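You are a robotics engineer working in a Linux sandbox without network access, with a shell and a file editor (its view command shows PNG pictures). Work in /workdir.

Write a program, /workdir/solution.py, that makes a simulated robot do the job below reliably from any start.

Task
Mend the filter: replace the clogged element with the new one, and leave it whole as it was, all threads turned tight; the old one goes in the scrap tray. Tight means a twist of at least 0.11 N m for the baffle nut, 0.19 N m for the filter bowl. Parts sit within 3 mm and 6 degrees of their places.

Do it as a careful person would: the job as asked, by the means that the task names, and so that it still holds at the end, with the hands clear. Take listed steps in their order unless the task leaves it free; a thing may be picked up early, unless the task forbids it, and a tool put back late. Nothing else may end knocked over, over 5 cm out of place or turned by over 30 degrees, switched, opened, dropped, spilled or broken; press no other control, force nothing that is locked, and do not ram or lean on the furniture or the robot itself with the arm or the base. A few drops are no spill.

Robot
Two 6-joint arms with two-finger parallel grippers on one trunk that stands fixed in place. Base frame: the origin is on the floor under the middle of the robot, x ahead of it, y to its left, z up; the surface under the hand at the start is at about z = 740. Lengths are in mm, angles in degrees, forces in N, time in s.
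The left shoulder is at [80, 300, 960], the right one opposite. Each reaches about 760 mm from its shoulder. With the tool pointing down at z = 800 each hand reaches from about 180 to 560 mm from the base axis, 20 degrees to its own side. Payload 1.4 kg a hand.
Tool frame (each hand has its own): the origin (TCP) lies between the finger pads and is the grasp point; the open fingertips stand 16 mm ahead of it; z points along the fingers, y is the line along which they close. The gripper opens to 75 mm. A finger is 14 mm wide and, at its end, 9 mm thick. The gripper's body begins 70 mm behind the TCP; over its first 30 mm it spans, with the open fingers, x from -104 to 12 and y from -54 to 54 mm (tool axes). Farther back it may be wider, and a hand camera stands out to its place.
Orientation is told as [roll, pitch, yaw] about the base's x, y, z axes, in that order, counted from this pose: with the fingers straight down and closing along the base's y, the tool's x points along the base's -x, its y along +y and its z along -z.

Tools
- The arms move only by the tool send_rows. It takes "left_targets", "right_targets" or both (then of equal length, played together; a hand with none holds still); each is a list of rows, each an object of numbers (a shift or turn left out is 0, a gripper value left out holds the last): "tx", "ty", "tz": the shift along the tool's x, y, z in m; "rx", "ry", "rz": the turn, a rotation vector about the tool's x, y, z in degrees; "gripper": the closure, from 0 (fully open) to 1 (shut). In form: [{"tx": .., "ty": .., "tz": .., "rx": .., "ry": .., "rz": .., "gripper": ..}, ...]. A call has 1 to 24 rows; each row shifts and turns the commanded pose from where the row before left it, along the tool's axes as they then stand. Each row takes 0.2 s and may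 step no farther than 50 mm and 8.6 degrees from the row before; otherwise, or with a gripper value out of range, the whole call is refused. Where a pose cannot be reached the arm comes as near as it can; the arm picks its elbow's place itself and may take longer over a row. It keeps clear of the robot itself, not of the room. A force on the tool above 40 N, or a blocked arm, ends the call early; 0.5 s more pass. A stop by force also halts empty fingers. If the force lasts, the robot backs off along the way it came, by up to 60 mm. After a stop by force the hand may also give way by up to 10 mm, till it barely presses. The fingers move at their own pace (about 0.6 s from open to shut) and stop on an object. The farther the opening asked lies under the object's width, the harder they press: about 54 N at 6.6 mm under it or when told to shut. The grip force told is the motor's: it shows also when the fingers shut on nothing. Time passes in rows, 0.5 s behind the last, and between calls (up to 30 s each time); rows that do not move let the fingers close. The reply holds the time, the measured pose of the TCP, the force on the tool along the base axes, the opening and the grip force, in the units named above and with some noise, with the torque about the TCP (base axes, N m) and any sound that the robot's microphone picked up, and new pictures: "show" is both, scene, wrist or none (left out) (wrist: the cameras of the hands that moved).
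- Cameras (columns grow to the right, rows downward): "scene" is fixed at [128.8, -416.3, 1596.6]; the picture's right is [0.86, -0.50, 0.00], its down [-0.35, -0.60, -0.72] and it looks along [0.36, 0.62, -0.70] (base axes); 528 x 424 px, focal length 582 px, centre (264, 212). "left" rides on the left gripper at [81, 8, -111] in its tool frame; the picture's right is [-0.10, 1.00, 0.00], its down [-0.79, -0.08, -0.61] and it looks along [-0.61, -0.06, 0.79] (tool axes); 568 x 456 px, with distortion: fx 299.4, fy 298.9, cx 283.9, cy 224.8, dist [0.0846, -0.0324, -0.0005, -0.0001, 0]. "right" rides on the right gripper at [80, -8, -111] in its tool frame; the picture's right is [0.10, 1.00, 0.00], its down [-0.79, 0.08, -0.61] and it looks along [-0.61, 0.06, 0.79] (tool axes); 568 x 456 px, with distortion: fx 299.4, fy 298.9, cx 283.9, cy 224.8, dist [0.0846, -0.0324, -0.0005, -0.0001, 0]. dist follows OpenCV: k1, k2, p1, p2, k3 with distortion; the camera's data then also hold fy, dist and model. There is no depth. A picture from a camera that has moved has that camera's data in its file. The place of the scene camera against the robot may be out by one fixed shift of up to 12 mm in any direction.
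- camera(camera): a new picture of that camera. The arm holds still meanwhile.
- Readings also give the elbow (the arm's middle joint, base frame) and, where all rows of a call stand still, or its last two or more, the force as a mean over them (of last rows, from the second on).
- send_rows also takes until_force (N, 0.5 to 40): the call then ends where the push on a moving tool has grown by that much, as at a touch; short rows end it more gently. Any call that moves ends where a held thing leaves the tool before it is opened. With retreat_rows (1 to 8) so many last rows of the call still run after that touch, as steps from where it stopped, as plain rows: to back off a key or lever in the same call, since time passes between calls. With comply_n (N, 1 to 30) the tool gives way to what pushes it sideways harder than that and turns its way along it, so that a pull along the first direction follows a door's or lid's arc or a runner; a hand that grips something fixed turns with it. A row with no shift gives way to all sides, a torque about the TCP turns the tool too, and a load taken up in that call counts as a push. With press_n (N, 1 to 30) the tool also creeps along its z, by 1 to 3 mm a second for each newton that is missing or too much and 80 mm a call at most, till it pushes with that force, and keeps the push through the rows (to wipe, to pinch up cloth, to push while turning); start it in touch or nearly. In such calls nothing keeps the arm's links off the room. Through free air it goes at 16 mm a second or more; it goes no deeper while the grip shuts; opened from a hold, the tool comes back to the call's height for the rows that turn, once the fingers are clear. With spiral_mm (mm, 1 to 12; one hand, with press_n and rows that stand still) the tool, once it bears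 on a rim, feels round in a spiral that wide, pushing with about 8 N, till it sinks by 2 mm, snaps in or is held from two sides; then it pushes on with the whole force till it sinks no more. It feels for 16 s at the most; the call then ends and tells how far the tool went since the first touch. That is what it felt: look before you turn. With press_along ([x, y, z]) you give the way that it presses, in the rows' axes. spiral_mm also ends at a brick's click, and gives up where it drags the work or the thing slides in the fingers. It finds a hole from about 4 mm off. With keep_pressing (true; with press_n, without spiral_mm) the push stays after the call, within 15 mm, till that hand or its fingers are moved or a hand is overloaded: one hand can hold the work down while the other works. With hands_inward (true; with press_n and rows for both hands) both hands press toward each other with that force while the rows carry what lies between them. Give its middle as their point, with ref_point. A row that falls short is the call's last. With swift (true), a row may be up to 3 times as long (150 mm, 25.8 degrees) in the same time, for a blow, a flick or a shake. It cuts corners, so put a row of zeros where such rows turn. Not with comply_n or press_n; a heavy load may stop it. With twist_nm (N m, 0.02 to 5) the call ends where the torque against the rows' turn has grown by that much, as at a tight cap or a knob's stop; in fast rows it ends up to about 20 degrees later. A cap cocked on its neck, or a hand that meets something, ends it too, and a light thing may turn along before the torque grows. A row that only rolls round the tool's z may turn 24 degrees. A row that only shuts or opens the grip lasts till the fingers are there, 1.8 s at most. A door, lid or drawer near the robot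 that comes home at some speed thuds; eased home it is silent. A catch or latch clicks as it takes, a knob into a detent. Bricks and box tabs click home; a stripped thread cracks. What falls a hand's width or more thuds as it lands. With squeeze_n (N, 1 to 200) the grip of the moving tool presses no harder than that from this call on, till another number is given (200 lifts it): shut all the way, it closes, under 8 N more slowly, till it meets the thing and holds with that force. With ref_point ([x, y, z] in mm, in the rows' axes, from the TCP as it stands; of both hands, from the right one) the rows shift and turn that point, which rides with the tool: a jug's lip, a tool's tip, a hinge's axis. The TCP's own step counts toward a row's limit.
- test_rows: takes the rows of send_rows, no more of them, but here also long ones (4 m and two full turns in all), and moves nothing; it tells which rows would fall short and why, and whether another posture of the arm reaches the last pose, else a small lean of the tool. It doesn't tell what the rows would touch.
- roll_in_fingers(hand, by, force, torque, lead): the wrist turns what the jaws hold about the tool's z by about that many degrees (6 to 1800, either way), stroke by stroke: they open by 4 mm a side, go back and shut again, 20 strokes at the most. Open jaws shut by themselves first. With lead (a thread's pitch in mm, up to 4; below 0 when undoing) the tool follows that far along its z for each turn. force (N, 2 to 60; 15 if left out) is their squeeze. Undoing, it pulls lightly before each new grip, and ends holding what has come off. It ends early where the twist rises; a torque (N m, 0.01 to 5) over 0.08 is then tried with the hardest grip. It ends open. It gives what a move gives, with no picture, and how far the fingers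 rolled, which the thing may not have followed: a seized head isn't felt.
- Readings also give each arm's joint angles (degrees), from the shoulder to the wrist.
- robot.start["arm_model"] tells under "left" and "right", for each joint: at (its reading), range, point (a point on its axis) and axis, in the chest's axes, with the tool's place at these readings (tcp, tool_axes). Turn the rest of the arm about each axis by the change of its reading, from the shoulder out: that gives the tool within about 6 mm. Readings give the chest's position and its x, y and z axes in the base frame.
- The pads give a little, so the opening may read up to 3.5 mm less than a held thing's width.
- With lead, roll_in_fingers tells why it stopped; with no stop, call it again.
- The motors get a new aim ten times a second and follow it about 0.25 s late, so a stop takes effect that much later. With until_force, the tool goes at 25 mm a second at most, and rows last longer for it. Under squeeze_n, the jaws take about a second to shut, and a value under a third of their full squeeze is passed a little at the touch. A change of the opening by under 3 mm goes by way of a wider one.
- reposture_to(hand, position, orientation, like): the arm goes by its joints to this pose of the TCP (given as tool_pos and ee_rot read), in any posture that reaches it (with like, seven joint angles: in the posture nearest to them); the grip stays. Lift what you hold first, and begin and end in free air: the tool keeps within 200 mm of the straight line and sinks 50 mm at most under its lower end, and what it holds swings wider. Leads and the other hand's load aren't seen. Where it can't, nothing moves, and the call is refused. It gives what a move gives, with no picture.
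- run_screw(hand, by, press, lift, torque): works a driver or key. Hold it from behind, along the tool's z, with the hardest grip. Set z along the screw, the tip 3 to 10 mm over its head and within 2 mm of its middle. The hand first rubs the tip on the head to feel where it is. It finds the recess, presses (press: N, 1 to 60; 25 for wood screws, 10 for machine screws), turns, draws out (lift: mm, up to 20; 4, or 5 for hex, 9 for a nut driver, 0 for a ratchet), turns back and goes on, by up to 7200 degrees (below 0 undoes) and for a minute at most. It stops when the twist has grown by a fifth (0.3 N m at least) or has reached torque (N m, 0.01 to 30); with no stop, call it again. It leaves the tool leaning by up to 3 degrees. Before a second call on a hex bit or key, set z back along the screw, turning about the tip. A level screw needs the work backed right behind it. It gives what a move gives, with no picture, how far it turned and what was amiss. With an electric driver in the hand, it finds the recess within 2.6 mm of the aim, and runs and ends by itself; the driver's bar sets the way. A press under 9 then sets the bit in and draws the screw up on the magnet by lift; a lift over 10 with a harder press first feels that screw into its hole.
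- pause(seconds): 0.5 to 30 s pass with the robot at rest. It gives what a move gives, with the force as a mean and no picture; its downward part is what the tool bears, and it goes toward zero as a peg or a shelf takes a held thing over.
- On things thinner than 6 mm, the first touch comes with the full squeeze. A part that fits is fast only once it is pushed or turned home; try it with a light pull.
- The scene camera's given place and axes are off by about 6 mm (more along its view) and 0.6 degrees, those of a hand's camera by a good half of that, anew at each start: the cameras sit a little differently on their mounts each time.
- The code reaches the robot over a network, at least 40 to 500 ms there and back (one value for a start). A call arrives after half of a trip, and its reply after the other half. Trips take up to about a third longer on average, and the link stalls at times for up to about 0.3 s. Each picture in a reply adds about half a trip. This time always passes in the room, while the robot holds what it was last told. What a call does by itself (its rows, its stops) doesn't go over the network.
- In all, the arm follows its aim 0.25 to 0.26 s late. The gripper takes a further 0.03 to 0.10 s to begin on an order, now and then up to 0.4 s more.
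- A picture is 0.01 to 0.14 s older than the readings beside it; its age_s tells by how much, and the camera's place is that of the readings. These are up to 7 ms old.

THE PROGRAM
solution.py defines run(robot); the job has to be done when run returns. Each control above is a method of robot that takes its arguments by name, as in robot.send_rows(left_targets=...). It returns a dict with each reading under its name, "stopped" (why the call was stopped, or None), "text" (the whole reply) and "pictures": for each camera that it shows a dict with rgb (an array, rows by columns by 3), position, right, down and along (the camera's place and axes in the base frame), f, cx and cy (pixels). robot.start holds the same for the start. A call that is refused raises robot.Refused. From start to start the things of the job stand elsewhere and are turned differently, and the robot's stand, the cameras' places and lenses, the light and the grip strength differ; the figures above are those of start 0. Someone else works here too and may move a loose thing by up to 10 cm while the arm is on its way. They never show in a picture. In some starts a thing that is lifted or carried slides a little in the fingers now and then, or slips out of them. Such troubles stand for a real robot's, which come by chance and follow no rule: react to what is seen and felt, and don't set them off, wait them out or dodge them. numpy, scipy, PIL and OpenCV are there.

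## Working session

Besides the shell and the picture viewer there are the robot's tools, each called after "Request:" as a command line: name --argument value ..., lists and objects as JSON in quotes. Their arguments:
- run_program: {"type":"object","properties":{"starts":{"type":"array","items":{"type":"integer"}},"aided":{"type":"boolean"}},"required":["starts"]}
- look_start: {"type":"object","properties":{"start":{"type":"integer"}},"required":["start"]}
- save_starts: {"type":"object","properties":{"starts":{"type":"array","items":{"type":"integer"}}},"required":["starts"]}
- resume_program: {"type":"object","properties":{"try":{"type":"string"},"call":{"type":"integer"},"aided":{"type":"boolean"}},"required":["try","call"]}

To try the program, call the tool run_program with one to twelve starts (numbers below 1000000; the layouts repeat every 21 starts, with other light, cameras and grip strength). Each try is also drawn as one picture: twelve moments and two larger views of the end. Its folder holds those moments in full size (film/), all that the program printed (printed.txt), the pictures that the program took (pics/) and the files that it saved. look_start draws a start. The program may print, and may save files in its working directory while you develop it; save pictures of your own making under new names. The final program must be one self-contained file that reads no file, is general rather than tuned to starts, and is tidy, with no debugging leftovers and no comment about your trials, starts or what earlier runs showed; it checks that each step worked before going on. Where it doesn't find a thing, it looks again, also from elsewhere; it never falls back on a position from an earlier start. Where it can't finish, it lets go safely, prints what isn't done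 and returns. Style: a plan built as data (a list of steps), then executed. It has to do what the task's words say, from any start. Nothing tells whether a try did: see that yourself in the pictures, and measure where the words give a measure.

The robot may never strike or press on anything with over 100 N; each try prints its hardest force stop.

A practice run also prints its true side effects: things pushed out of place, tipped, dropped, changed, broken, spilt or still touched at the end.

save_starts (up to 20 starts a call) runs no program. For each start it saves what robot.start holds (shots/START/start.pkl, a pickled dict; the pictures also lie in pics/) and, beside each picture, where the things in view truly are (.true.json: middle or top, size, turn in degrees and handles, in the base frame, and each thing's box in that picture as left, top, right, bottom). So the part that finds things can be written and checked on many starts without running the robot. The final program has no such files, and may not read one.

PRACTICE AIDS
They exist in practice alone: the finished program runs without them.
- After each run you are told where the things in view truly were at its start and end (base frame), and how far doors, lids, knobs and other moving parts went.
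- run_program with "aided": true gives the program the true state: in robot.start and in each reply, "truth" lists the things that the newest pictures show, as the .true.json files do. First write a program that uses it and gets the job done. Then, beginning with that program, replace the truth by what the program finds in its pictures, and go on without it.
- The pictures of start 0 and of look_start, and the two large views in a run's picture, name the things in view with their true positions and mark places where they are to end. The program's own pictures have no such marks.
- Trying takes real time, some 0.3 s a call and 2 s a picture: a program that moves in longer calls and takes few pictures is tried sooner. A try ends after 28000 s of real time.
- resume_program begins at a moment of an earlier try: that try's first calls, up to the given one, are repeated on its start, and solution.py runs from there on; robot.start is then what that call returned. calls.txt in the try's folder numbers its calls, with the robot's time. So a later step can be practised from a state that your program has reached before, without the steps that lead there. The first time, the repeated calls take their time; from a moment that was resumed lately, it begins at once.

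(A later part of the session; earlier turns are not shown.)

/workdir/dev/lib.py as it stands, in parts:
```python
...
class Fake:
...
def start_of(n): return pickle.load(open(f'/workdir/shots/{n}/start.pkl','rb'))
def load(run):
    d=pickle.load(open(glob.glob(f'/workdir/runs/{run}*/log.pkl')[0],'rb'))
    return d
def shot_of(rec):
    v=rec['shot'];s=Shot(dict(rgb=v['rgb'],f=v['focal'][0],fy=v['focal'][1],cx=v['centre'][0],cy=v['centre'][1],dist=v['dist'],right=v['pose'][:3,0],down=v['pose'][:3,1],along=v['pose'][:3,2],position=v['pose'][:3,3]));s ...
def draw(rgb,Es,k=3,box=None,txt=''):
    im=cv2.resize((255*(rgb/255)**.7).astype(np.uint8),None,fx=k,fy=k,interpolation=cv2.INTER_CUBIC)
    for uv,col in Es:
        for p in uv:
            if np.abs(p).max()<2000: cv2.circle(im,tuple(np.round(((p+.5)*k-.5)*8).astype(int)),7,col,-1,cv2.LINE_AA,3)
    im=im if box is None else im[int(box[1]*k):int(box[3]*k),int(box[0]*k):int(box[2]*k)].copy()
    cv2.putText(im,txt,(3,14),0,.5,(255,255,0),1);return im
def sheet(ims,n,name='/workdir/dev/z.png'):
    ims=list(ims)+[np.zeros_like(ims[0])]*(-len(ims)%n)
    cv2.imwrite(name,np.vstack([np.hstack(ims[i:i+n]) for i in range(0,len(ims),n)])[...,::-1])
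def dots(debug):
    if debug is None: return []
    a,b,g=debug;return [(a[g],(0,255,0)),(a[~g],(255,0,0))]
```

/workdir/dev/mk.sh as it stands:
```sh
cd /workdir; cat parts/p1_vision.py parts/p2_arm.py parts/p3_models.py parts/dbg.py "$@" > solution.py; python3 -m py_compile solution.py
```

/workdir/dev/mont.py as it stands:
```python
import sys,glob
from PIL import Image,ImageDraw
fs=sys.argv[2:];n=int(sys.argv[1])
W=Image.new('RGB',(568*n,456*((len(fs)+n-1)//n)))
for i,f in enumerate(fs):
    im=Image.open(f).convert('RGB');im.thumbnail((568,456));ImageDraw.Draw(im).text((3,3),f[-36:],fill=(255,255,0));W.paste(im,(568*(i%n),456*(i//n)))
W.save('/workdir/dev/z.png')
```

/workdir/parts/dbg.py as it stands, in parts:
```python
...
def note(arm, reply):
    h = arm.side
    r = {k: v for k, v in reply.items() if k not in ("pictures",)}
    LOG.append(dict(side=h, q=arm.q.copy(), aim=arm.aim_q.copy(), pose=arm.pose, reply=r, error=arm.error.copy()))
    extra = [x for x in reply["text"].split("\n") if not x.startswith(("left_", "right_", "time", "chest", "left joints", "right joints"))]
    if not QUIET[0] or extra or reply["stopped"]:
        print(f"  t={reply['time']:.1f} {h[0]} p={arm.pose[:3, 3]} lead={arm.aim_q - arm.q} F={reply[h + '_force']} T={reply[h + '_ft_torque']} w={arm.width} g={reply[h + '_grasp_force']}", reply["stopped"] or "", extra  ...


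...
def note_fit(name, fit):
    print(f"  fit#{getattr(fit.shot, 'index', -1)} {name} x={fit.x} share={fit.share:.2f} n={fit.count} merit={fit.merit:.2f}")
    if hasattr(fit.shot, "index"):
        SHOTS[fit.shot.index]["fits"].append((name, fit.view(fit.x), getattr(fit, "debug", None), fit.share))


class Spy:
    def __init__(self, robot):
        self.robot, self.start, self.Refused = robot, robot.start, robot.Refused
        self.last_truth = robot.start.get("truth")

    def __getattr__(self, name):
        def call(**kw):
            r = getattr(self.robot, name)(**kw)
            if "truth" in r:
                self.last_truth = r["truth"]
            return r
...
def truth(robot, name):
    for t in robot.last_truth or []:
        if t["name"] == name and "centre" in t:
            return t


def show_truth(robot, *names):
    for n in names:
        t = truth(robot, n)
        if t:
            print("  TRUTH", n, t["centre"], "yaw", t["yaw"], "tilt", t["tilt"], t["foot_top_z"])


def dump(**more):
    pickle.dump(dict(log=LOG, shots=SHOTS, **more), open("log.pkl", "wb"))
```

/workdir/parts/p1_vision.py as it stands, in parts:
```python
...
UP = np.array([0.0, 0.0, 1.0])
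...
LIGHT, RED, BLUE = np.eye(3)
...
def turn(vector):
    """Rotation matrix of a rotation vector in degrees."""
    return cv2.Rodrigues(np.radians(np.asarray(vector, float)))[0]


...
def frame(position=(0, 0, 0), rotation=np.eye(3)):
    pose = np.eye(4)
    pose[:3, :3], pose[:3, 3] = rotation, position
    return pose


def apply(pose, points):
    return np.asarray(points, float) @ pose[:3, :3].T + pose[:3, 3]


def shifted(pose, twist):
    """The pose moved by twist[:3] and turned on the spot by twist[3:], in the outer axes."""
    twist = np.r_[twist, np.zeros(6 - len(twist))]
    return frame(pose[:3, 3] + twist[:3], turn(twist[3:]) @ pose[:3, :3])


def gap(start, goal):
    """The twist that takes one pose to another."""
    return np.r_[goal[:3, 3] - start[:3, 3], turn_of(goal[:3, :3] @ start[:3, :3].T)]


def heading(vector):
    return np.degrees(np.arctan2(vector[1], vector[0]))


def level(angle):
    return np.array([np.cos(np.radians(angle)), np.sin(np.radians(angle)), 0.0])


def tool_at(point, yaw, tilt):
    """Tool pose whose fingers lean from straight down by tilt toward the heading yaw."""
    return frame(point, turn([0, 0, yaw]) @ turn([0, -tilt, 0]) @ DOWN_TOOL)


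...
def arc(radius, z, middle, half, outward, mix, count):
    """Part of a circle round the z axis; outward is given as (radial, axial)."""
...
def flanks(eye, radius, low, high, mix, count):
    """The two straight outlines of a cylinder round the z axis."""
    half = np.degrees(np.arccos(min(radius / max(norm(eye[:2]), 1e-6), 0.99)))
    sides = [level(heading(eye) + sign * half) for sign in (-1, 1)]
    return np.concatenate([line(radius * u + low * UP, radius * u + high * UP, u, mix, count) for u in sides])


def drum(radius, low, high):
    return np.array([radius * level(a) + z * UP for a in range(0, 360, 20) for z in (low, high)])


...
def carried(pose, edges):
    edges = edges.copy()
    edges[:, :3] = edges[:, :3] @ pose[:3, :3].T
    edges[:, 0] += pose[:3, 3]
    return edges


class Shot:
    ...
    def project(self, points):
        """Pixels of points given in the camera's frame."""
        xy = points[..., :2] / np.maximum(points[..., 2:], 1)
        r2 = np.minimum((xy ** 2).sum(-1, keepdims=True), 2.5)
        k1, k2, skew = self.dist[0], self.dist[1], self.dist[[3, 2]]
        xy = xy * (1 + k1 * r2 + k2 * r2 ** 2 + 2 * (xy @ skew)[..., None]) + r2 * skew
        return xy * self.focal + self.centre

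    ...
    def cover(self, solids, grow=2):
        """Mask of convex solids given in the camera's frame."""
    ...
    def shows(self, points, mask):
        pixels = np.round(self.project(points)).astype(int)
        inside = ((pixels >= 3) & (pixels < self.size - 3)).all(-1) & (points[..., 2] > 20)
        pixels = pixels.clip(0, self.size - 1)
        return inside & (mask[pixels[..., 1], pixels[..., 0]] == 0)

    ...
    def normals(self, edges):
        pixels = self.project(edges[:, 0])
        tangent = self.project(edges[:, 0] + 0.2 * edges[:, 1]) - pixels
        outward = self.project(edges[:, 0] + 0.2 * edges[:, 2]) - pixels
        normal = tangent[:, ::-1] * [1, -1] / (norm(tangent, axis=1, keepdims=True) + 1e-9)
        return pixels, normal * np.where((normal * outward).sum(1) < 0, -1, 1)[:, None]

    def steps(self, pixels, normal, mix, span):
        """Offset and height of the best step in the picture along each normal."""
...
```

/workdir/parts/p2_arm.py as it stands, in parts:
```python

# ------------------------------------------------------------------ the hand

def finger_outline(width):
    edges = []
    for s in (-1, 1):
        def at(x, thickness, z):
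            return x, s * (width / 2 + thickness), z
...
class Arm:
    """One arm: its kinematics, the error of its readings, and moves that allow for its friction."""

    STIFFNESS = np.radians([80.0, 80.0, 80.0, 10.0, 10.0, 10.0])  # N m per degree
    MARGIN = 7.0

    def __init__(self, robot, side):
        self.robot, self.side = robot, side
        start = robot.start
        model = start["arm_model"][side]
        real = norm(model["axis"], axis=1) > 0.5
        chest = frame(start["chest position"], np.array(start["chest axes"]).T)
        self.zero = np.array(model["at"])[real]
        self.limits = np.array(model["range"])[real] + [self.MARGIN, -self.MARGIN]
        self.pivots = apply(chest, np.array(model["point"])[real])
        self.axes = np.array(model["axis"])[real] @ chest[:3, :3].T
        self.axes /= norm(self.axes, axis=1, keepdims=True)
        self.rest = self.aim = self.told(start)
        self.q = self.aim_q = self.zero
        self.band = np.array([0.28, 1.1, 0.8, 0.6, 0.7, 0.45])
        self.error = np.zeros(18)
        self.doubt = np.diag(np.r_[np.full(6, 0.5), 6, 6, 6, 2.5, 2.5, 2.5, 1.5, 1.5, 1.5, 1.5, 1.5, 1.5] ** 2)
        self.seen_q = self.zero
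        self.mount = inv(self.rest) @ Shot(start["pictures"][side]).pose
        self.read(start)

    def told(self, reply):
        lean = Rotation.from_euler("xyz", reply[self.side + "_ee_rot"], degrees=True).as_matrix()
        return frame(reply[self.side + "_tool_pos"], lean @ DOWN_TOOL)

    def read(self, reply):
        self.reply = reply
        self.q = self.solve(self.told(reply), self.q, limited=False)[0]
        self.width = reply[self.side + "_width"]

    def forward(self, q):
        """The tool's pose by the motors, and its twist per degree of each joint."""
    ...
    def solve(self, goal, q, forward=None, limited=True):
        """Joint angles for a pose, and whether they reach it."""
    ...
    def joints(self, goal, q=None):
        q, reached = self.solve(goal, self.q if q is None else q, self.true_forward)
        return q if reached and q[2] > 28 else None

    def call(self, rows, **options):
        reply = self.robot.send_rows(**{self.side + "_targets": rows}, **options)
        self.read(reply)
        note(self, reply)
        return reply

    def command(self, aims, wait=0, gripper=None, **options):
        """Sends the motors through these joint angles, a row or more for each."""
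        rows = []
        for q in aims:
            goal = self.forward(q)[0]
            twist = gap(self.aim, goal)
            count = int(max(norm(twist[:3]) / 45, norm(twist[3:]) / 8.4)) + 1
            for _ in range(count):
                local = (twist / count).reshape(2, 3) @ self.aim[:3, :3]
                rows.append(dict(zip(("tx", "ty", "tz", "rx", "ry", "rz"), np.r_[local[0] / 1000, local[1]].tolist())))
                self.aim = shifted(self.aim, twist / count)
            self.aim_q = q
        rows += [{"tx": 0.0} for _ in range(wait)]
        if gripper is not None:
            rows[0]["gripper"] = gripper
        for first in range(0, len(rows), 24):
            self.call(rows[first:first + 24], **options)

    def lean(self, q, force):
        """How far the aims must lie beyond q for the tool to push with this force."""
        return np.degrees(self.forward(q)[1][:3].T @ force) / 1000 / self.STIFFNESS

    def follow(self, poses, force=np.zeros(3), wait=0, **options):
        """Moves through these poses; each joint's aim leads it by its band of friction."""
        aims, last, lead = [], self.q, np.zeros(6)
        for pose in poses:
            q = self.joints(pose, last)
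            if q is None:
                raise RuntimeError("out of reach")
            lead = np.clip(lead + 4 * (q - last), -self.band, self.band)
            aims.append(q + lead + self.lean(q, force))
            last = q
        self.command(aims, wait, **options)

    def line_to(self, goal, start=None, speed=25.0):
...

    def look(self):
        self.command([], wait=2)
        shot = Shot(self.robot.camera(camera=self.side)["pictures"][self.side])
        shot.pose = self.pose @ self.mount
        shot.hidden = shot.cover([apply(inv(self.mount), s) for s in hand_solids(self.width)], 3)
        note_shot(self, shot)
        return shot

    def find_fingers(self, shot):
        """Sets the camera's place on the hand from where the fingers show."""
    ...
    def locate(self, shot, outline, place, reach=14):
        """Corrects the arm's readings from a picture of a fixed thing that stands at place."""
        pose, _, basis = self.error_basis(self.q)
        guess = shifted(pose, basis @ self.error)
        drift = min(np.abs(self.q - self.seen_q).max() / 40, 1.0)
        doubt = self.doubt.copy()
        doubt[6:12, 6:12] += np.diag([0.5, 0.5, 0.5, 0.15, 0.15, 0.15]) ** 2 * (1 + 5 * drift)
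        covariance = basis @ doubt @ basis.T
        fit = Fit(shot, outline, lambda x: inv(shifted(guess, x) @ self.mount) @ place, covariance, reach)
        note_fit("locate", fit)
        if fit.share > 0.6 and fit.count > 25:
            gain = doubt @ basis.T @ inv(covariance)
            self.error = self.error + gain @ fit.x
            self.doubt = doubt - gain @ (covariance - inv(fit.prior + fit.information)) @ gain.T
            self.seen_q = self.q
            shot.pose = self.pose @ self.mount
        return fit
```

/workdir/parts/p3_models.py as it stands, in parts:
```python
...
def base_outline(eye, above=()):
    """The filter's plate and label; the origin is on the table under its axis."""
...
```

```bash
cd /workdir && cat > dev/bundle.py <<'E'
# bundle fit of model dimensions: items = [(shot, view0 (model->cam), outline(eye, p), cov6)]
import sys;sys.path.insert(0,'/workdir/dev')
from lib import *
def bundle(items, p, sig, iters=6, verbose=True):
    names=list(sig);p=dict(p);p0=dict(p);views=[it[1] for it in items];xs=[np.zeros(6) for it in items];dbg=[]
    for itn in range(iters):
        span=[4,3,2.5,2,2,2,2,2,2,2][itn]
        n=len(names);N=n+6*len(items);H=np.zeros((N,N));g=np.zeros(N);dbg=[]
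        for k,(shot,v0,outline,cov) in enumerate(items):
            V=lambda x: v0@frame(x[:3],turn(x[3:]))
            view=V(xs[k]);eye=inv(view)[:3,3]
            layers=outline(eye,p)
            E=np.concatenate([e for e,_ in layers])
            vis=np.concatenate([shot.shows(apply(view,e[:,0]),shot.hidden|shot.cover([apply(view,s) for s in so])) for e,so in layers])
            E=E[vis];px,nr=shot.normals(carried(view,E));off,h=shot.steps(px,nr,E[:,3],span)
            J=np.zeros((len(E),N))
            for j,nm in enumerate(names):
                q=dict(p);q[nm]+=0.01;E2=np.concatenate([e for e,_ in outline(eye,q)])[vis]
                J[:,j]=((shot.project(apply(view,E2[:,0]))-px)*nr).sum(1)/0.01
            for j in range(6):
                J[:,n+6*k+j]=((shot.project(apply(V(xs[k]+0.01*np.eye(6)[j]),E[:,0]))-px)*nr).sum(1)/0.01
            w=np.clip((h-1)/3,0,1)/(1+(3*off/span)**2)/0.8**2
            H+=J.T@(J*w[:,None]);g+=J.T@(w*off)
            s=slice(n+6*k,n+6*k+6);H[s,s]+=inv(cov);g[s]-=inv(cov)@xs[k]
            dbg.append((px,px+nr*off[:,None],(np.abs(off)<0.9)&(h>1.5)))
        for j,nm in enumerate(names): H[j,j]+=1/sig[nm]**2;g[j]-=(p[nm]-p0[nm])/sig[nm]**2
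        d=np.linalg.solve(H,g)
        for j,nm in enumerate(names): p[nm]+=d[j]
        for k in range(len(items)): xs[k]=xs[k]+d[n+6*k:n+6*k+6]
    sd=np.sqrt(np.diag(inv(H)))
    if verbose:
        print(' '.join(f"{nm}={p[nm]:.2f}({sd[j]:.2f})" for j,nm in enumerate(names)))
        for k in range(len(items)): print('  ',k,xs[k],f"{dbg[k][2].mean():.2f}",len(dbg[k][2]))
    return p,xs,dbg
E
cat > dev/t.py <<'E'
from bundle import *
d=load('007');place=frame([498,120,740])
def out(eye,p):
    f=heading(eye)
    L=base_outline(eye,[drum(17,60,150)])
    L.append((np.concatenate([arc(p['ri'],p['z'],f,115,(1,0),LIGHT,30)]),[drum(13,64,96),drum(16,96,109)]))
    L.append((np.concatenate([flanks(eye,p['re'],72,92,-RED,6),arc(p['re'],p['ze'],f,50,(0,-1),-RED,6)]),[drum(16,96,109)]))
    return L
items=[]
for i in (13,14,15,16):
    r=d['shots'][i];s=shot_of(r)
    t=[t for t in r['truth'] if t['name']=='filter bowl'][0]
    s.hidden=s.hidden|s.cover([apply(inv(s.pose),drum(22,0,10)+[*t['centre'][:2],t['foot_top_z'][0]]),apply(inv(s.pose),drum(27,10,90)+[*t['centre'][:2],t['foot_top_z'][0]])])
    items.append((s,r['fits'][0][1],out,np.diag([1,1,1,.3,.3,.3])**2))
p,xs,dbg=bundle(items,dict(ri=22.3,z=68,re=12.5,ze=64),dict(ri=1,z=1,re=1,ze=1))
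sheet([draw(it[0].rgb,dots(g),4,(170,0,400,160)) for it,g in zip(items,dbg)],2)
E
cd dev && python3 t.py
```

```text
ri=23.19(0.07) z=67.34(0.16) re=12.49(0.14) ze=63.73(0.32)
   0 [ 0.14  0.11 -0.23  0.05 -0.    0.06] 0.92 77
   1 [ 0.16  0.09 -0.19  0.07 -0.04  0.05] 0.93 72
   2 [ 0.05 -0.01 -0.07 -0.04 -0.01 -0.  ] 0.94 63
   3 [-0.1  -0.14  0.08 -0.01 -0.08  0.01] 0.92 53
```

View /workdir/dev/z.png

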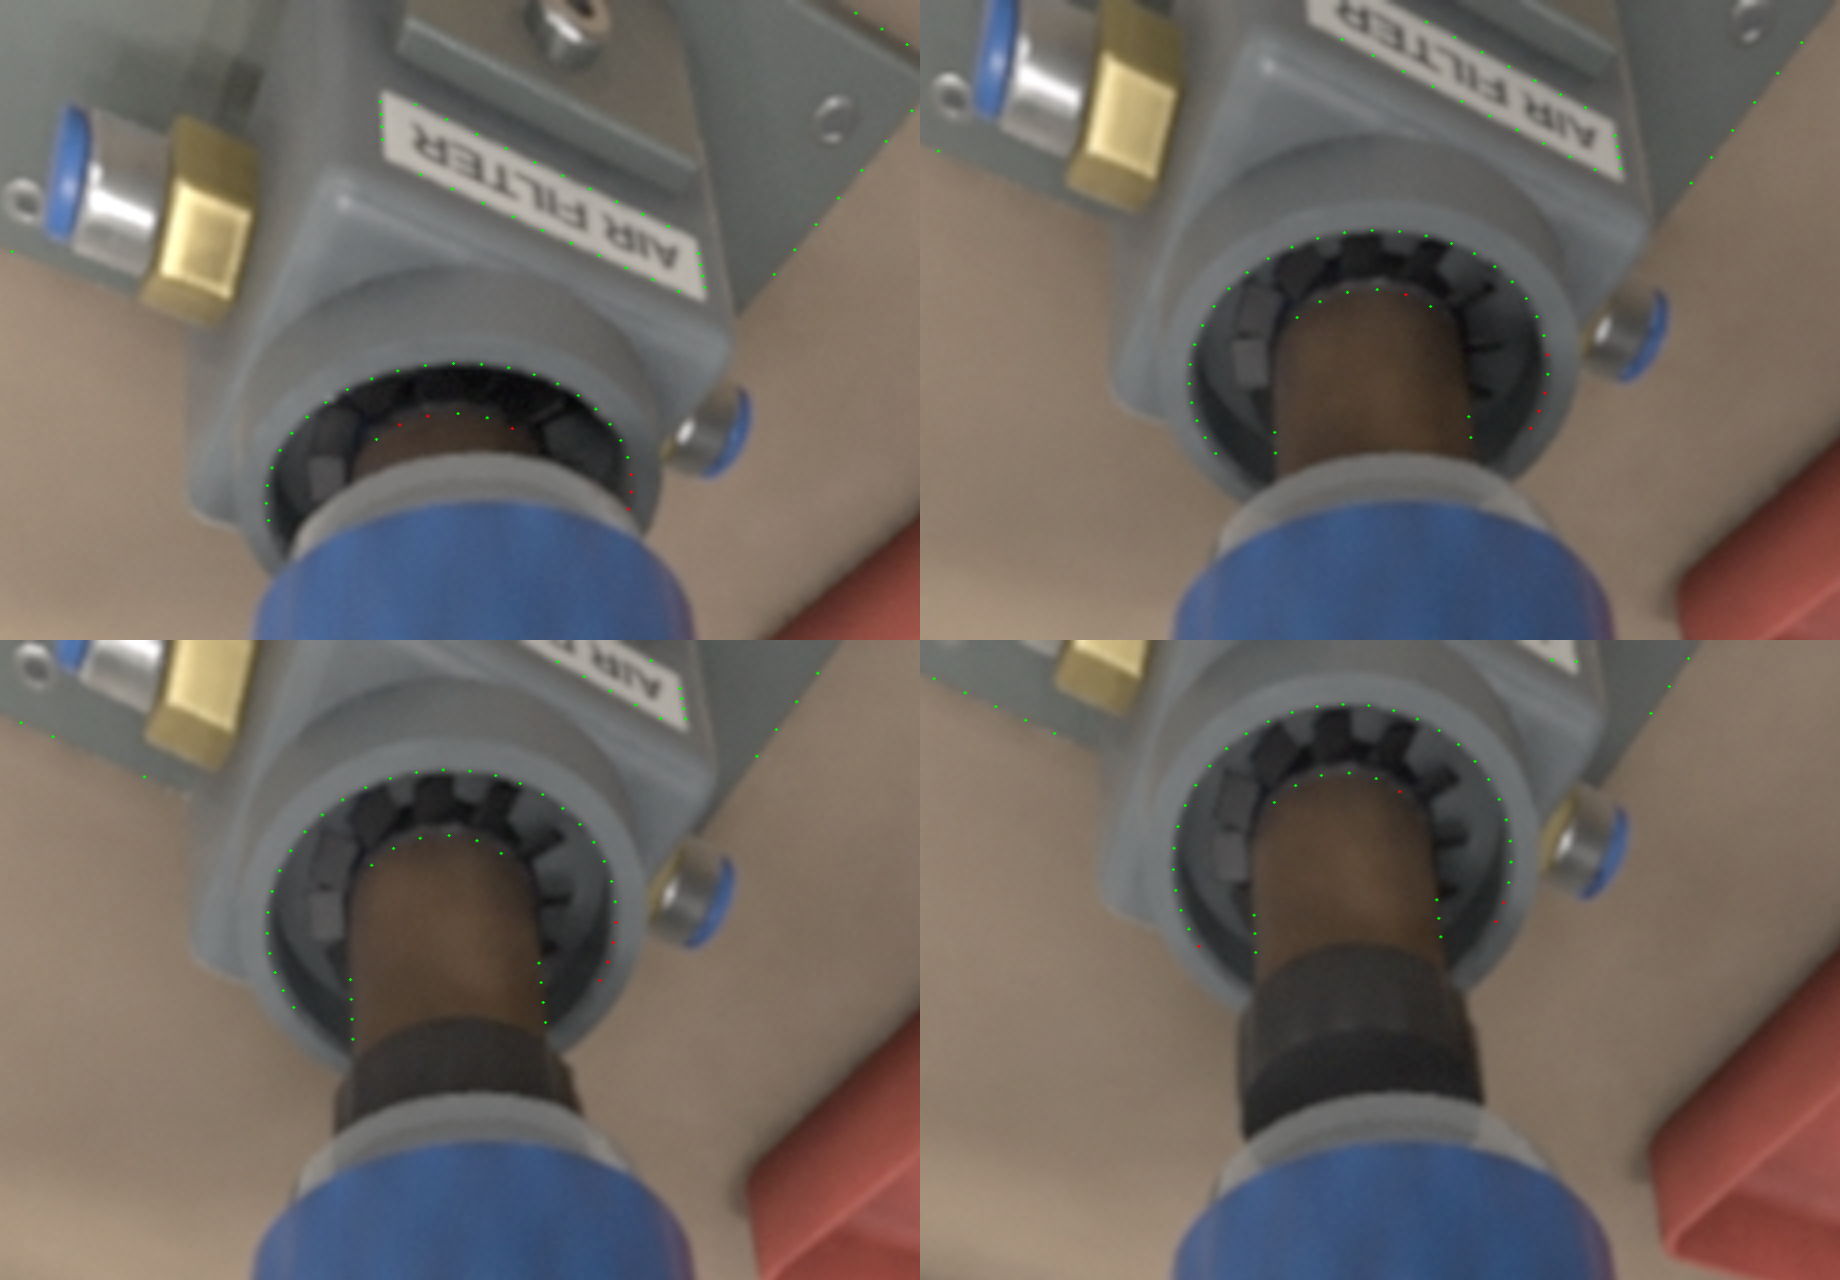

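```bash
cd /workdir && cat > dev/t.py <<'E'
from lib import *
for n,C in ((2,(498,120)),(7,(498,70)),(5,(498,20)),(1,(437,-55))):
  for side in ('left','right'):
    a=Arm(Fake(start_of(n)),side)
    c=np.array([*C,740.]);y=heading(c-a.pivots[0])
    for tilt in (20,30,38):
        o=[]
        for z in (88,115,170):
            ok=[d for d in range(-110,111,5) if a.joints(tool_at(c+z*UP,y+d,tilt)) is not None]
            o.append((ok[0],ok[-1]) if ok else None)
        print(n,side,round(y),round(norm((c-a.pivots[0])[:2])),tilt,o)
E
cd dev && python3 t.py; cd ..; python3 dev/mont.py 3 shots/2/pics/000_scene.png shots/1/pics/000_scene.png shots/5/pics/000_scene.png shots/3/pics/000_scene.png shots/6/pics/000_scene.png shots/8/pics/000_scene.png shots/1/pics/000_left.png shots/1/pics/000_right.png shots/2/pics/000_left.png
```

```text
2 left -22 474 20 [(-105, 105), (-105, 105), (-85, 85)]
2 left -22 474 30 [(-100, 100), (-95, 95), (-85, 85)]
2 left -22 474 38 [(-95, 95), (-90, 90), (-80, 80)]
2 right 44 607 20 [None, None, None]
2 right 44 607 30 [None, None, None]
2 right 44 607 38 [(-40, 40), (-35, 35), (-20, 20)]
7 left -28 495 20 [(-105, 105), (-95, 95), (-70, 70)]
7 left -28 495 30 [(-95, 95), (-90, 90), (-75, 75)]
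7 left -28 495 38 [(-90, 90), (-85, 85), (-80, 75)]
7 right 40 573 20 [None, None, None]
7 right 40 573 30 [(-50, 45), (-40, 40), (-20, 20)]
7 right 40 573 38 [(-60, 60), (-55, 55), (-45, 45)]
5 left -33 520 20 [(-85, 85), (-75, 75), (-50, 50)]
5 left -33 520 30 [(-85, 85), (-80, 80), (-65, 65)]
5 left -33 520 38 [(-85, 80), (-80, 80), (-70, 70)]
5 right 36 542 20 [(-55, 55), (-45, 45), None]
5 right 36 542 30 [(-70, 70), (-65, 65), (-55, 55)]
5 right 36 542 38 [(-75, 75), (-70, 70), (-60, 60)]
1 left -43 518 20 [(-85, 85), (-80, 80), (-50, 55)]
1 left -43 518 30 [(-85, 85), (-80, 80), (-70, 70)]
1 left -43 518 38 [(-85, 85), (-80, 80), (-70, 70)]
1 right 33 450 20 [(-105, 105), (-105, 105), (-95, 95)]
1 right 33 450 30 [(-100, 100), (-100, 100), (-90, 90)]
1 right 33 450 38 [(-95, 95), (-95, 95), (-85, 85)]
```

View /workdir/dev/z.png

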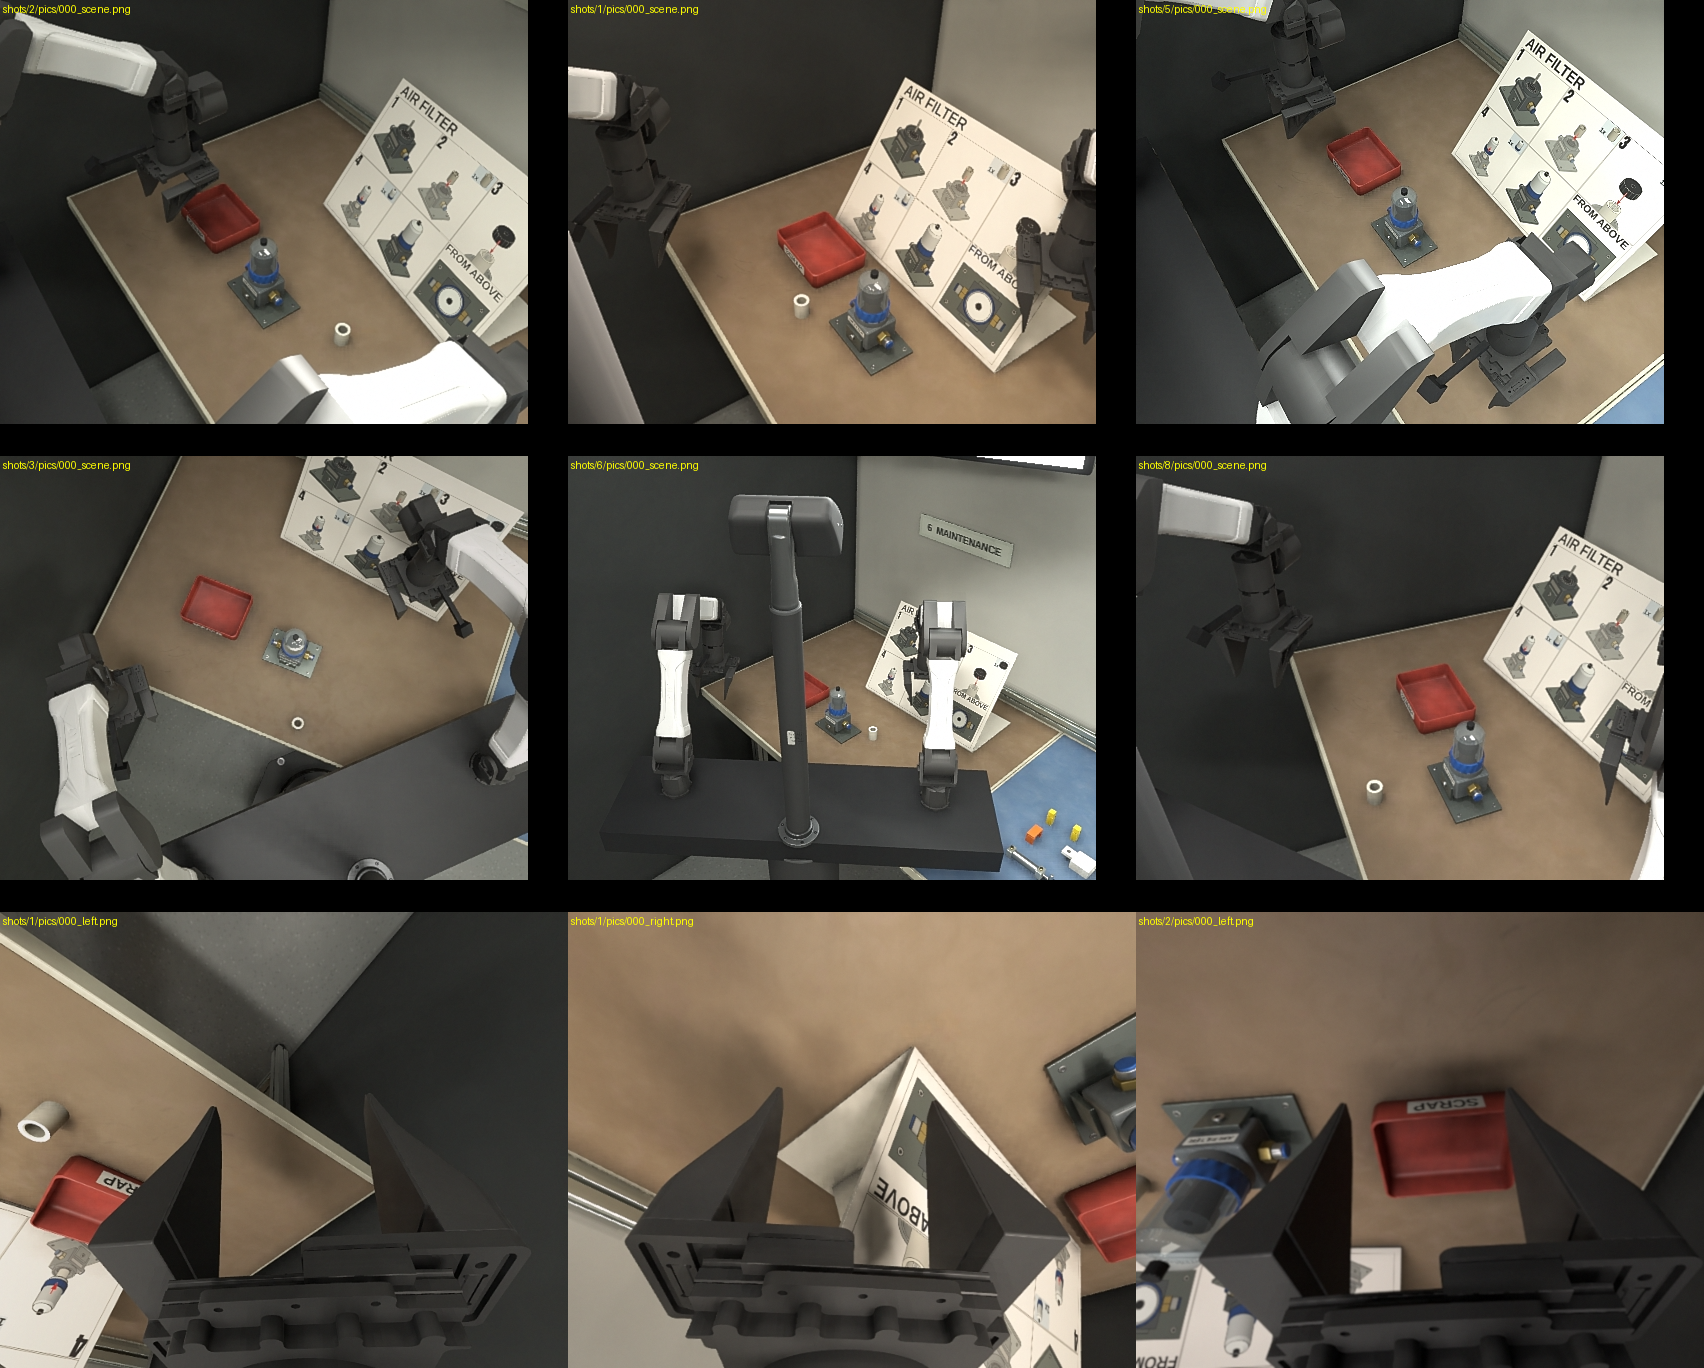

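```bash
cd /workdir && python3 - <<'E'
s=open('parts/p2_arm.py').read()
a=s.index('    def call(self, rows');b=s.index('    def look(self)')
new='''    def call(self, rows, **options):
        reply = self.robot.send_rows(**{self.side + "_targets": rows}, **options)
        self.read(reply)
        note(self, reply)
        return reply

    def sync(self):
        """Makes the motors' aim known, by setting it to where the tool is."""
        self.read(self.robot.reposture_to(hand=self.side, position=list(self.reply[self.side + "_tool_pos"]),
                                          orientation=list(self.reply[self.side + "_ee_rot"]))
                  if self.remember() else None)

    def rows_to(self, q):
        """Rows that take the motors' aim to these joint angles."""
        twist = gap(self.aim, self.forward(q)[0])
        count = int(max(norm(twist[:3]) / 48, norm(twist[3:]) / 8.5)) + 1
        rows = []
        for _ in range(count):
            shift, rotation = (twist / count).reshape(2, 3) @ self.aim[:3, :3]
            rows.append(dict(zip(("tx", "ty", "tz", "rx", "ry", "rz"), np.r_[shift / 1000, rotation].tolist())))
            self.aim = shifted(self.aim, twist / count)
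        self.aim_q = q
        return rows

    def lean(self, q, force):
        """How far the aims must lie beyond q for the tool to push with this force."""
        return np.degrees(self.forward(q)[1][:3].T @ force) / 1000 / self.STIFFNESS

    def follow(self, poses, wait=0, push=0.0, jaws=None, squeeze=200, free=True):
        """Sets the jaws, then moves through the poses, pushing down with push newtons.

        Each joint's aim leads it by its friction, which is learnt from moves through free air.
        """
        path, start = [self.q], self.q
        for pose in poses:
            path.append(self.joints(pose, path[-1]))
            if path[-1] is None:
                raise Trouble("a pose is out of reach")
        rows = [] if jaws is None else [{"gripper": 1 - jaws / 75}]
        sense, run = np.zeros(6), np.zeros(6)
        for before, q in zip(path, path[1:]):
            step = q - before
            run = np.where(run * step > 0, run + step, step)
            sense = np.where(np.abs(run) > self.FINE, np.sign(run), 0.5 * sense)
            rows += self.rows_to(q + self.friction[:, 0] + sense * self.friction[:, 1] + self.lean(q, -push * UP))
        rows += [{"tx": 0.0} for _ in range(wait)]
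        for first in range(0, len(rows), 24):
            self.call(rows[first:first + 24], **({"squeeze_n": squeeze} if jaws is not None else {}))
        self.unsure += np.diag([1, 0.3]) * (0.05 ** 2 + (0.008 * np.abs(self.q - start).max()) ** 2)
        if free and wait and poses:
            for i in np.flatnonzero(np.abs(sense) == 1):
                how = np.array([1, sense[i]])
                noise = 0.1 ** 2 + (0.05 * step[i]) ** 2
                gain = self.unsure[i] @ how / (how @ self.unsure[i] @ how + noise)
                self.friction[i] += gain * np.clip(path[-1][i] - self.q[i], -1, 1)
                self.unsure[i] -= np.outer(gain, how @ self.unsure[i])
            self.friction[:, 1] = self.friction[:, 1].clip(0.4 * self.BAND, 2 * self.BAND)

    def line_to(self, goal, start=None, speed=25.0):
        start = self.pose if start is None else start
        twist = gap(start, goal)
        count = int(max(norm(twist[:3]) / speed, norm(twist[3:]) / 7.0)) + 1
        return [shifted(start, twist * (i + 1) / count) for i in range(count)]

    def move(self, goal, speed=25.0, wait=2, **options):
        self.follow(self.line_to(goal, speed=speed), wait, **options)

    def settle(self, goal, within=0.8, tries=3):
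        for _ in range(tries):
            twist = gap(self.pose, goal)
            if norm(twist[:3]) < within and norm(twist[3:]) < within:
                break
            self.follow([goal], wait=2)

    def jaws(self, width, squeeze=200):
        self.follow([], jaws=width, squeeze=squeeze)

'''
s=s[:a]+new+s[b:]
a=s.index('    def sync(self)');b=s.index('    def rows_to')
s=s[:a]+'''    def sync(self):
        """Makes the motors' aim known, by setting it to where the tool is."""
        self.aim, self.aim_q = self.told(self.reply), self.q
        self.read(self.robot.reposture_to(hand=self.side, position=self.reply[self.side + "_tool_pos"],
                                          orientation=self.reply[self.side + "_ee_rot"]))
        note(self, self.reply)

'''+s[b:]
s=s.replace("        self.band = np.array([0.28, 1.1, 0.8, 0.6, 0.7, 0.45])\n","        self.friction = np.c_[np.zeros(6), self.BAND]\n        self.unsure = np.array([np.diag([0.3 * band, 0.3 * band]) ** 2 for band in self.BAND])\n")
s=s.replace("    MARGIN = 7.0\n","    BAND = np.array([0.2, 1.25, 0.85, 0.65, 0.6, 0.5])\n    FINE = np.array([0.04, 0.05, 0.06, 0.12, 0.12, 0.2])\n    MARGIN = 7.0\n")
s=s.replace("        self.command([], wait=2)\n        shot","        shot")
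s=s.replace("fit.count > 25","fit.count > 15")
s=s.replace("# ------------------------------------------------------------------ the hand\n","# ------------------------------------------------------------------ the hand\n\nclass Trouble(Exception):\n    \"\"\"A step did not work.\"\"\"\n\n")
open('parts/p2_arm.py','w').write(s)
s=open('parts/dbg.py').read()
s=s.replace("""        self.last_truth = robot.start.get("truth")
""","""        self.last_truth = robot.start.get("truth")
        self.count = 0
""").replace("""            r = getattr(self.robot, name)(**kw)
""","""            r = getattr(self.robot, name)(**kw)
            self.count += 1
""")
s=s.replace("""print(f"  t={reply['time']:.1f}""","""print(f"  {arm.robot.count} t={reply['time']:.1f}""")
s=s.replace("error=arm.error.copy()))","error=arm.error.copy(), friction=arm.friction.copy()))")
s+='''

def checkpoint(name, robot, state):
    import copyreg
    copyreg.pickle(Spy, lambda spy: (dict, ()))
    flat = lambda o: {"__class__": type(o).__name__, **{k: flat(v) for k, v in vars(o).items() if k != "robot"}} if type(o).__name__ in CLASSES else \\
        {k: flat(v) for k, v in o.items() if k != "pictures"} if isinstance(o, dict) else [flat(v) for v in o] if isinstance(o, list) else o
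    pickle.dump((robot.count, flat(state)), open(f"cp_{name}.pkl", "wb"))
    print(f"CHECKPOINT {name} call {robot.count}")


CLASSES = ("Arm", "Job", "Survey")


def restore(path, robot):
    import glob
    robot.count, state = pickle.load(open(glob.glob("/workdir/runs/" + path)[0], "rb"))
    def build(o):
        if isinstance(o, dict) and "__class__" in o:
            new = object.__new__(globals()[o["__class__"]])
            vars(new).update({k: build(v) for k, v in o.items() if k != "__class__"}, robot=robot)
            return new
        return {k: build(v) for k, v in o.items()} if isinstance(o, dict) else [build(v) for v in o] if isinstance(o, list) else o
    return build(state)
'''
s=s.replace("""    import copyreg
    copyreg.pickle(Spy, lambda spy: (dict, ()))
""","")
open('parts/dbg.py','w').write(s)
E
cat >> parts/p3_models.py <<'E'


def open_outline(eye, above=()):
    """The filter without its bowl."""
    rim = arc(23.2, 67.4, heading(eye), 115, (1, 0), LIGHT, 30)
    return base_outline(eye, [drum(17, 60, 112)] + list(above)) + [(rim, [drum(13, 64, 96)] + list(above))]
E
cat > dev/common.py <<'E'


def swing(point, y0, y1, tilt=30, rise=0, step=7.2):
    n = int(abs(y1 - y0) / step) + 1
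    return [tool_at(point + UP * rise * (i + 1) / n, y0 + (y1 - y0) * (i + 1) / n, tilt) for i in range(n)]


def goto(a, point, yaw=None, tilt=30, **kw):
    g = tool_at(point, heading(point - a.pivots[0]) if yaw is None else yaw, tilt)
    a.move(g, **kw)
    return g


def unscrew(a, place, z, pitch, squeeze, width, outline, name, most=14, half=65):
    C = place[:3, 3]; yaw = heading(C - a.pivots[0]); last = yaw; h = 0
    for k in range(most):
        print("stroke", k)
        P = C + (z + h) * UP
        a.follow(swing(P, last, yaw - half), wait=2, jaws=width if k else None)
        if k in (0, 1, 4):
            a.locate(a.look(), outline, place); show_truth(a.robot, name)
            a.settle(tool_at(P, yaw - half, 30), 1.5, 2)
        rise = pitch * 2 * half / 360
        a.follow(swing(P, yaw - half, yaw + half, rise=rise), wait=1, jaws=0, squeeze=squeeze, free=False)
        h += rise; last = yaw + half
        if k in (0, 2):
            a.locate(a.look(), outline, place); show_truth(a.robot, name)
        p0 = a.pose
        a.follow([shifted(p0, [0, 0, 4]), shifted(p0, [0, 0, 8])], wait=2, free=False)
        print("    rise", a.pose[2, 3] - p0[2, 3])
        if a.pose[2, 3] - p0[2, 3] > 4:
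            return h
        a.call(a.rows_to(a.q))
E
cat > dev/e3.py <<'E'


def run(robot):
    robot = Spy(robot)
    try:
        t = truth(robot, "filter bowl")
        place = frame([*t["centre"][:2], 740], turn([0, 0, t["yaw"] + 90]))
        C = place[:3, 3]
        a = Arm(robot, "left")
        a.sync()
        yaw = heading(C - a.pivots[0])
        a.move(shifted(a.pose, [-30, 0, 70]))
        for p, y, tilt in (([340, 200, 990], -10, 5), ([330, 110, 990], -40, 5), ([310, 50, 990], -55, 10)):
            goto(a, np.array(p), y, tilt)
            s = a.look(); note_fit("fingers", a.find_fingers(s))
        goto(a, C - 110 * level(yaw) + 190 * UP, yaw, 10)
        s = a.look(); note_fit("fingers", a.find_fingers(s))
        goto(a, C - 70 * level(yaw) + 130 * UP)
        a.locate(a.look(), whole_outline, place, 40)
        g = goto(a, C + 107 * UP, speed=15); a.settle(g)
        a.locate(a.look(), whole_outline, place)
        h = unscrew(a, place, 107, 2, 25, 75, lambda eye: base_outline(eye, [drum(27, 55, 155)]), "filter bowl")
        a.locate(a.look(), lambda eye: base_outline(eye, [drum(27, 55, 155)]), place); show_truth(robot, "filter bowl")
        a.follow(swing(C + (107 + h + 8) * UP, yaw + 65, yaw, rise=10), wait=2)
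        a.look(); show_truth(robot, "filter bowl")
        goto(a, C + 175 * UP, speed=10)
        a.look(); show_truth(robot, "filter bowl")
        checkpoint("bowl_off", robot, dict(a=a, place=place))
        spot = apply(place, [-110, -110, 0])
        goto(a, spot + 175 * UP)
        g = goto(a, spot + 62 * UP); a.settle(g)
        a.look(); show_truth(robot, "filter bowl")
        goto(a, spot + 46 * UP, speed=4, free=False)
        a.look(); show_truth(robot, "filter bowl")
        a.jaws(75)
        a.look(); show_truth(robot, "filter bowl")
        goto(a, spot + 70 * UP - 70 * level(heading(spot - a.pivots[0])))
        a.look()
        goto(a, spot + 170 * UP - 70 * level(heading(spot - a.pivots[0])))
        a.look()
        goto(a, C - 40 * level(yaw) + 170 * UP)
        a.locate(a.look(), open_outline, place, 30)
        g = goto(a, C + 114 * UP, speed=15, jaws=55); a.settle(g)
        a.locate(a.look(), open_outline, place)
        a.settle(g)
        checkpoint("at_nut", robot, dict(a=a, place=place))
        h = unscrew(a, place, 114, 1, 20, 55, open_outline, "baffle nut", 24)
        a.locate(a.look(), open_outline, place); show_truth(robot, "baffle nut")
        checkpoint("nut_free", robot, dict(a=a, place=place, h=h))
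        if h:
            goto(a, C + (114 + h + 20) * UP, yaw + 65, speed=5)
            a.locate(a.look(), open_outline, place); show_truth(robot, "baffle nut")
            a.follow(swing(C + (114 + h + 20) * UP, yaw + 65, yaw, rise=10), wait=2)
            a.locate(a.look(), open_outline, place); show_truth(robot, "baffle nut")
        checkpoint("nut_off", robot, dict(a=a, place=place, h=h))
    finally:
        dump()
E
sh dev/mk.sh dev/common.py dev/e3.py
```

```text
(no output)
```

Request:
run_program --starts '[3]' --aided true

```text
start 3: the program ran to its end; ended at 436 s after 167 calls; force stops 0; side effects: filter baffle is still touched; picture: runs/008_start3/film.png
truly, at the start (base frame, mm): element middle [283.0, -1.0, 756.0], turned -79.0 degrees; baffle nut middle [437.0, -55.0, 842.0], turned -135.0 degrees; filter bowl middle [437.0, -55.0, 844.0], turned -135.0 degrees; scrap tray top [600.0, 65.0, 744.0], turned -135.0 degrees; leaflet middle [600.0, -344.0, 873.0], turned -143.0 degrees; scrap tray middle [600.0, 65.0, 757.0], turned -135.0 degrees
truly, at the end (base frame, mm): element middle [283.0, -1.0, 756.0], turned -79.0 degrees; baffle nut middle [433.0, -53.0, 872.0], turned -159.0 degrees; filter bowl middle [282.0, -49.0, 786.0], turned -131.0 degrees; clogged element middle [437.0, -55.0, 820.0], turned -135.0 degrees; scrap tray top [600.0, 65.0, 744.0], turned -135.0 degrees; leaflet middle [600.0, -344.0, 873.0], turned -143.0 degrees; scrap tray middle [600.0, 65.0, 757.0], turned -135.0 degrees
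 0.01] w=30.8 g=16.0  
stroke 14
  152 t=392.6 l p=[436.12 -54.3  858.6 ] lead=[-0.33  1.12 -0.48  0.43 -0.89 -1.17] F=[-3.2, 2.3, -0.8] T=[0.04, -0.05, 0.04] w=55.0 g=0.0  
  153 t=399.1 l p=[437.15 -55.46 859.82] lead=[ 0.15  1.03 -0.12  0.41  0.99  1.61] F=[-1.9, 2.8, -0.3] T=[0.12, 0.13, -0.03] w=30.2 g=16.1  
  154 t=400.8 l p=[437.74 -54.8  861.56] lead=[-0.04 -2.55 -0.08  0.29 -0.25 -0.99] F=[-1.4, 3.8, -9.0] T=[-0.12, -0.18, 0.05] w=30.2 g=15.5  
    rise 1.7343927790714133
  155 t=402.3 l p=[437.83 -54.98 860.37] lead=[ 0.   -0.41  0.53 -0.36  0.02 -0.11] F=[-1.9, 2.9, -2.9] T=[-0.23, -0.15, -0.01] w=30.2 g=16.0  
stroke 15
  156 t=407.6 l p=[438.05 -55.31 860.09] lead=[-0.26  0.84  0.19  0.01 -0.79 -0.88] F=[-3.1, 2.0, -0.6] T=[0.03, -0.02, 0.01] w=55.3 g=0.1  
  157 t=414.3 l p=[437.24 -55.46 860.51] lead=[ 0.12  0.71  0.64 -0.17  0.77  1.23] F=[-2.2, 2.7, 0.2] T=[0.07, 0.07, -0.04] w=31.3 g=16.2  
  158 t=415.7 l p=[437.45 -54.9  862.25] lead=[-0.05 -2.47  0.1   0.28 -0.21 -0.49] F=[-1.2, 3.0, -9.6] T=[-0.06, -0.11, -0.03] w=30.9 g=15.9  
    rise 1.7313787630321258
  159 t=416.7 l p=[438.12 -54.38 861.15] lead=[ 0.08 -0.22  0.16 -0.06 -0.04 -0.07] F=[-2.7, 3.6, -3.4] T=[-0.11, -0.12, -0.03] w=30.9 g=15.8  
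stroke 16
  160 t=422.1 l p=[437.25 -55.39 859.68] lead=[-0.35  0.9   0.05  0.28 -1.01 -1.11] F=[-3.6, 1.3, -0.1] T=[0.01, 0.0, 0.0] w=55.2 g=0.0  
  161 t=428.6 l p=[437.44 -55.37 860.32] lead=[0.16 0.68 0.61 0.05 0.86 1.17] F=[-2.1, 2.7, 0.2] T=[-0.04, 0.01, -0.01] w=30.9 g=16.4  
  162 t=430.0 l p=[438.61 -54.79 871.9 ] lead=[-0.09 -1.74  0.86 -0.58 -0.59 -1.08] F=[-1.3, 0.6, -0.7] T=[-0.04, 0.0, 0.0] w=30.9 g=15.6  
    rise 11.57896636198734
  fit#26 locate x=[ 0.    0.13 -1.99 -0.   -0.04  0.14] share=0.98 n=45 merit=0.92
  TRUTH baffle nut [438.0, -55.0, 859.0] yaw -93.0 tilt 1 [852.0, 866.0]
CHECKPOINT nut_free call 163
  164 t=432.0 l p=[437.82 -54.2  881.72] lead=[ 0.23 -1.86  0.71 -0.32  0.62 -0.38] F=[-1.0, 1.2, -1.5] T=[-0.04, -0.02, -0.03] w=30.9 g=15.9  
  fit#27 locate x=[ 0.17  0.1  -0.31  0.09  0.03  0.09] share=1.00 n=43 merit=0.96
  TRUTH baffle nut [437.0, -55.0, 871.0] yaw -93.0 tilt 1 [864.0, 877.0]
  166 t=436.1 l p=[435.38 -53.4  883.68] lead=[-0.24 -2.18  1.58 -1.19 -0.6  -0.63] F=[2.0, -1.3, -0.7] T=[0.0, 0.02, 0.01] w=30.9 g=16.3  
  fit#28 locate x=[-1.68  0.08  1.02  0.18  0.46 -0.08] share=0.97 n=64 merit=0.87
  TRUTH baffle nut [433.0, -53.0, 872.0] yaw -159.0 tilt 1 [866.0, 879.0]
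CHECKPOINT nut_off call 167
```

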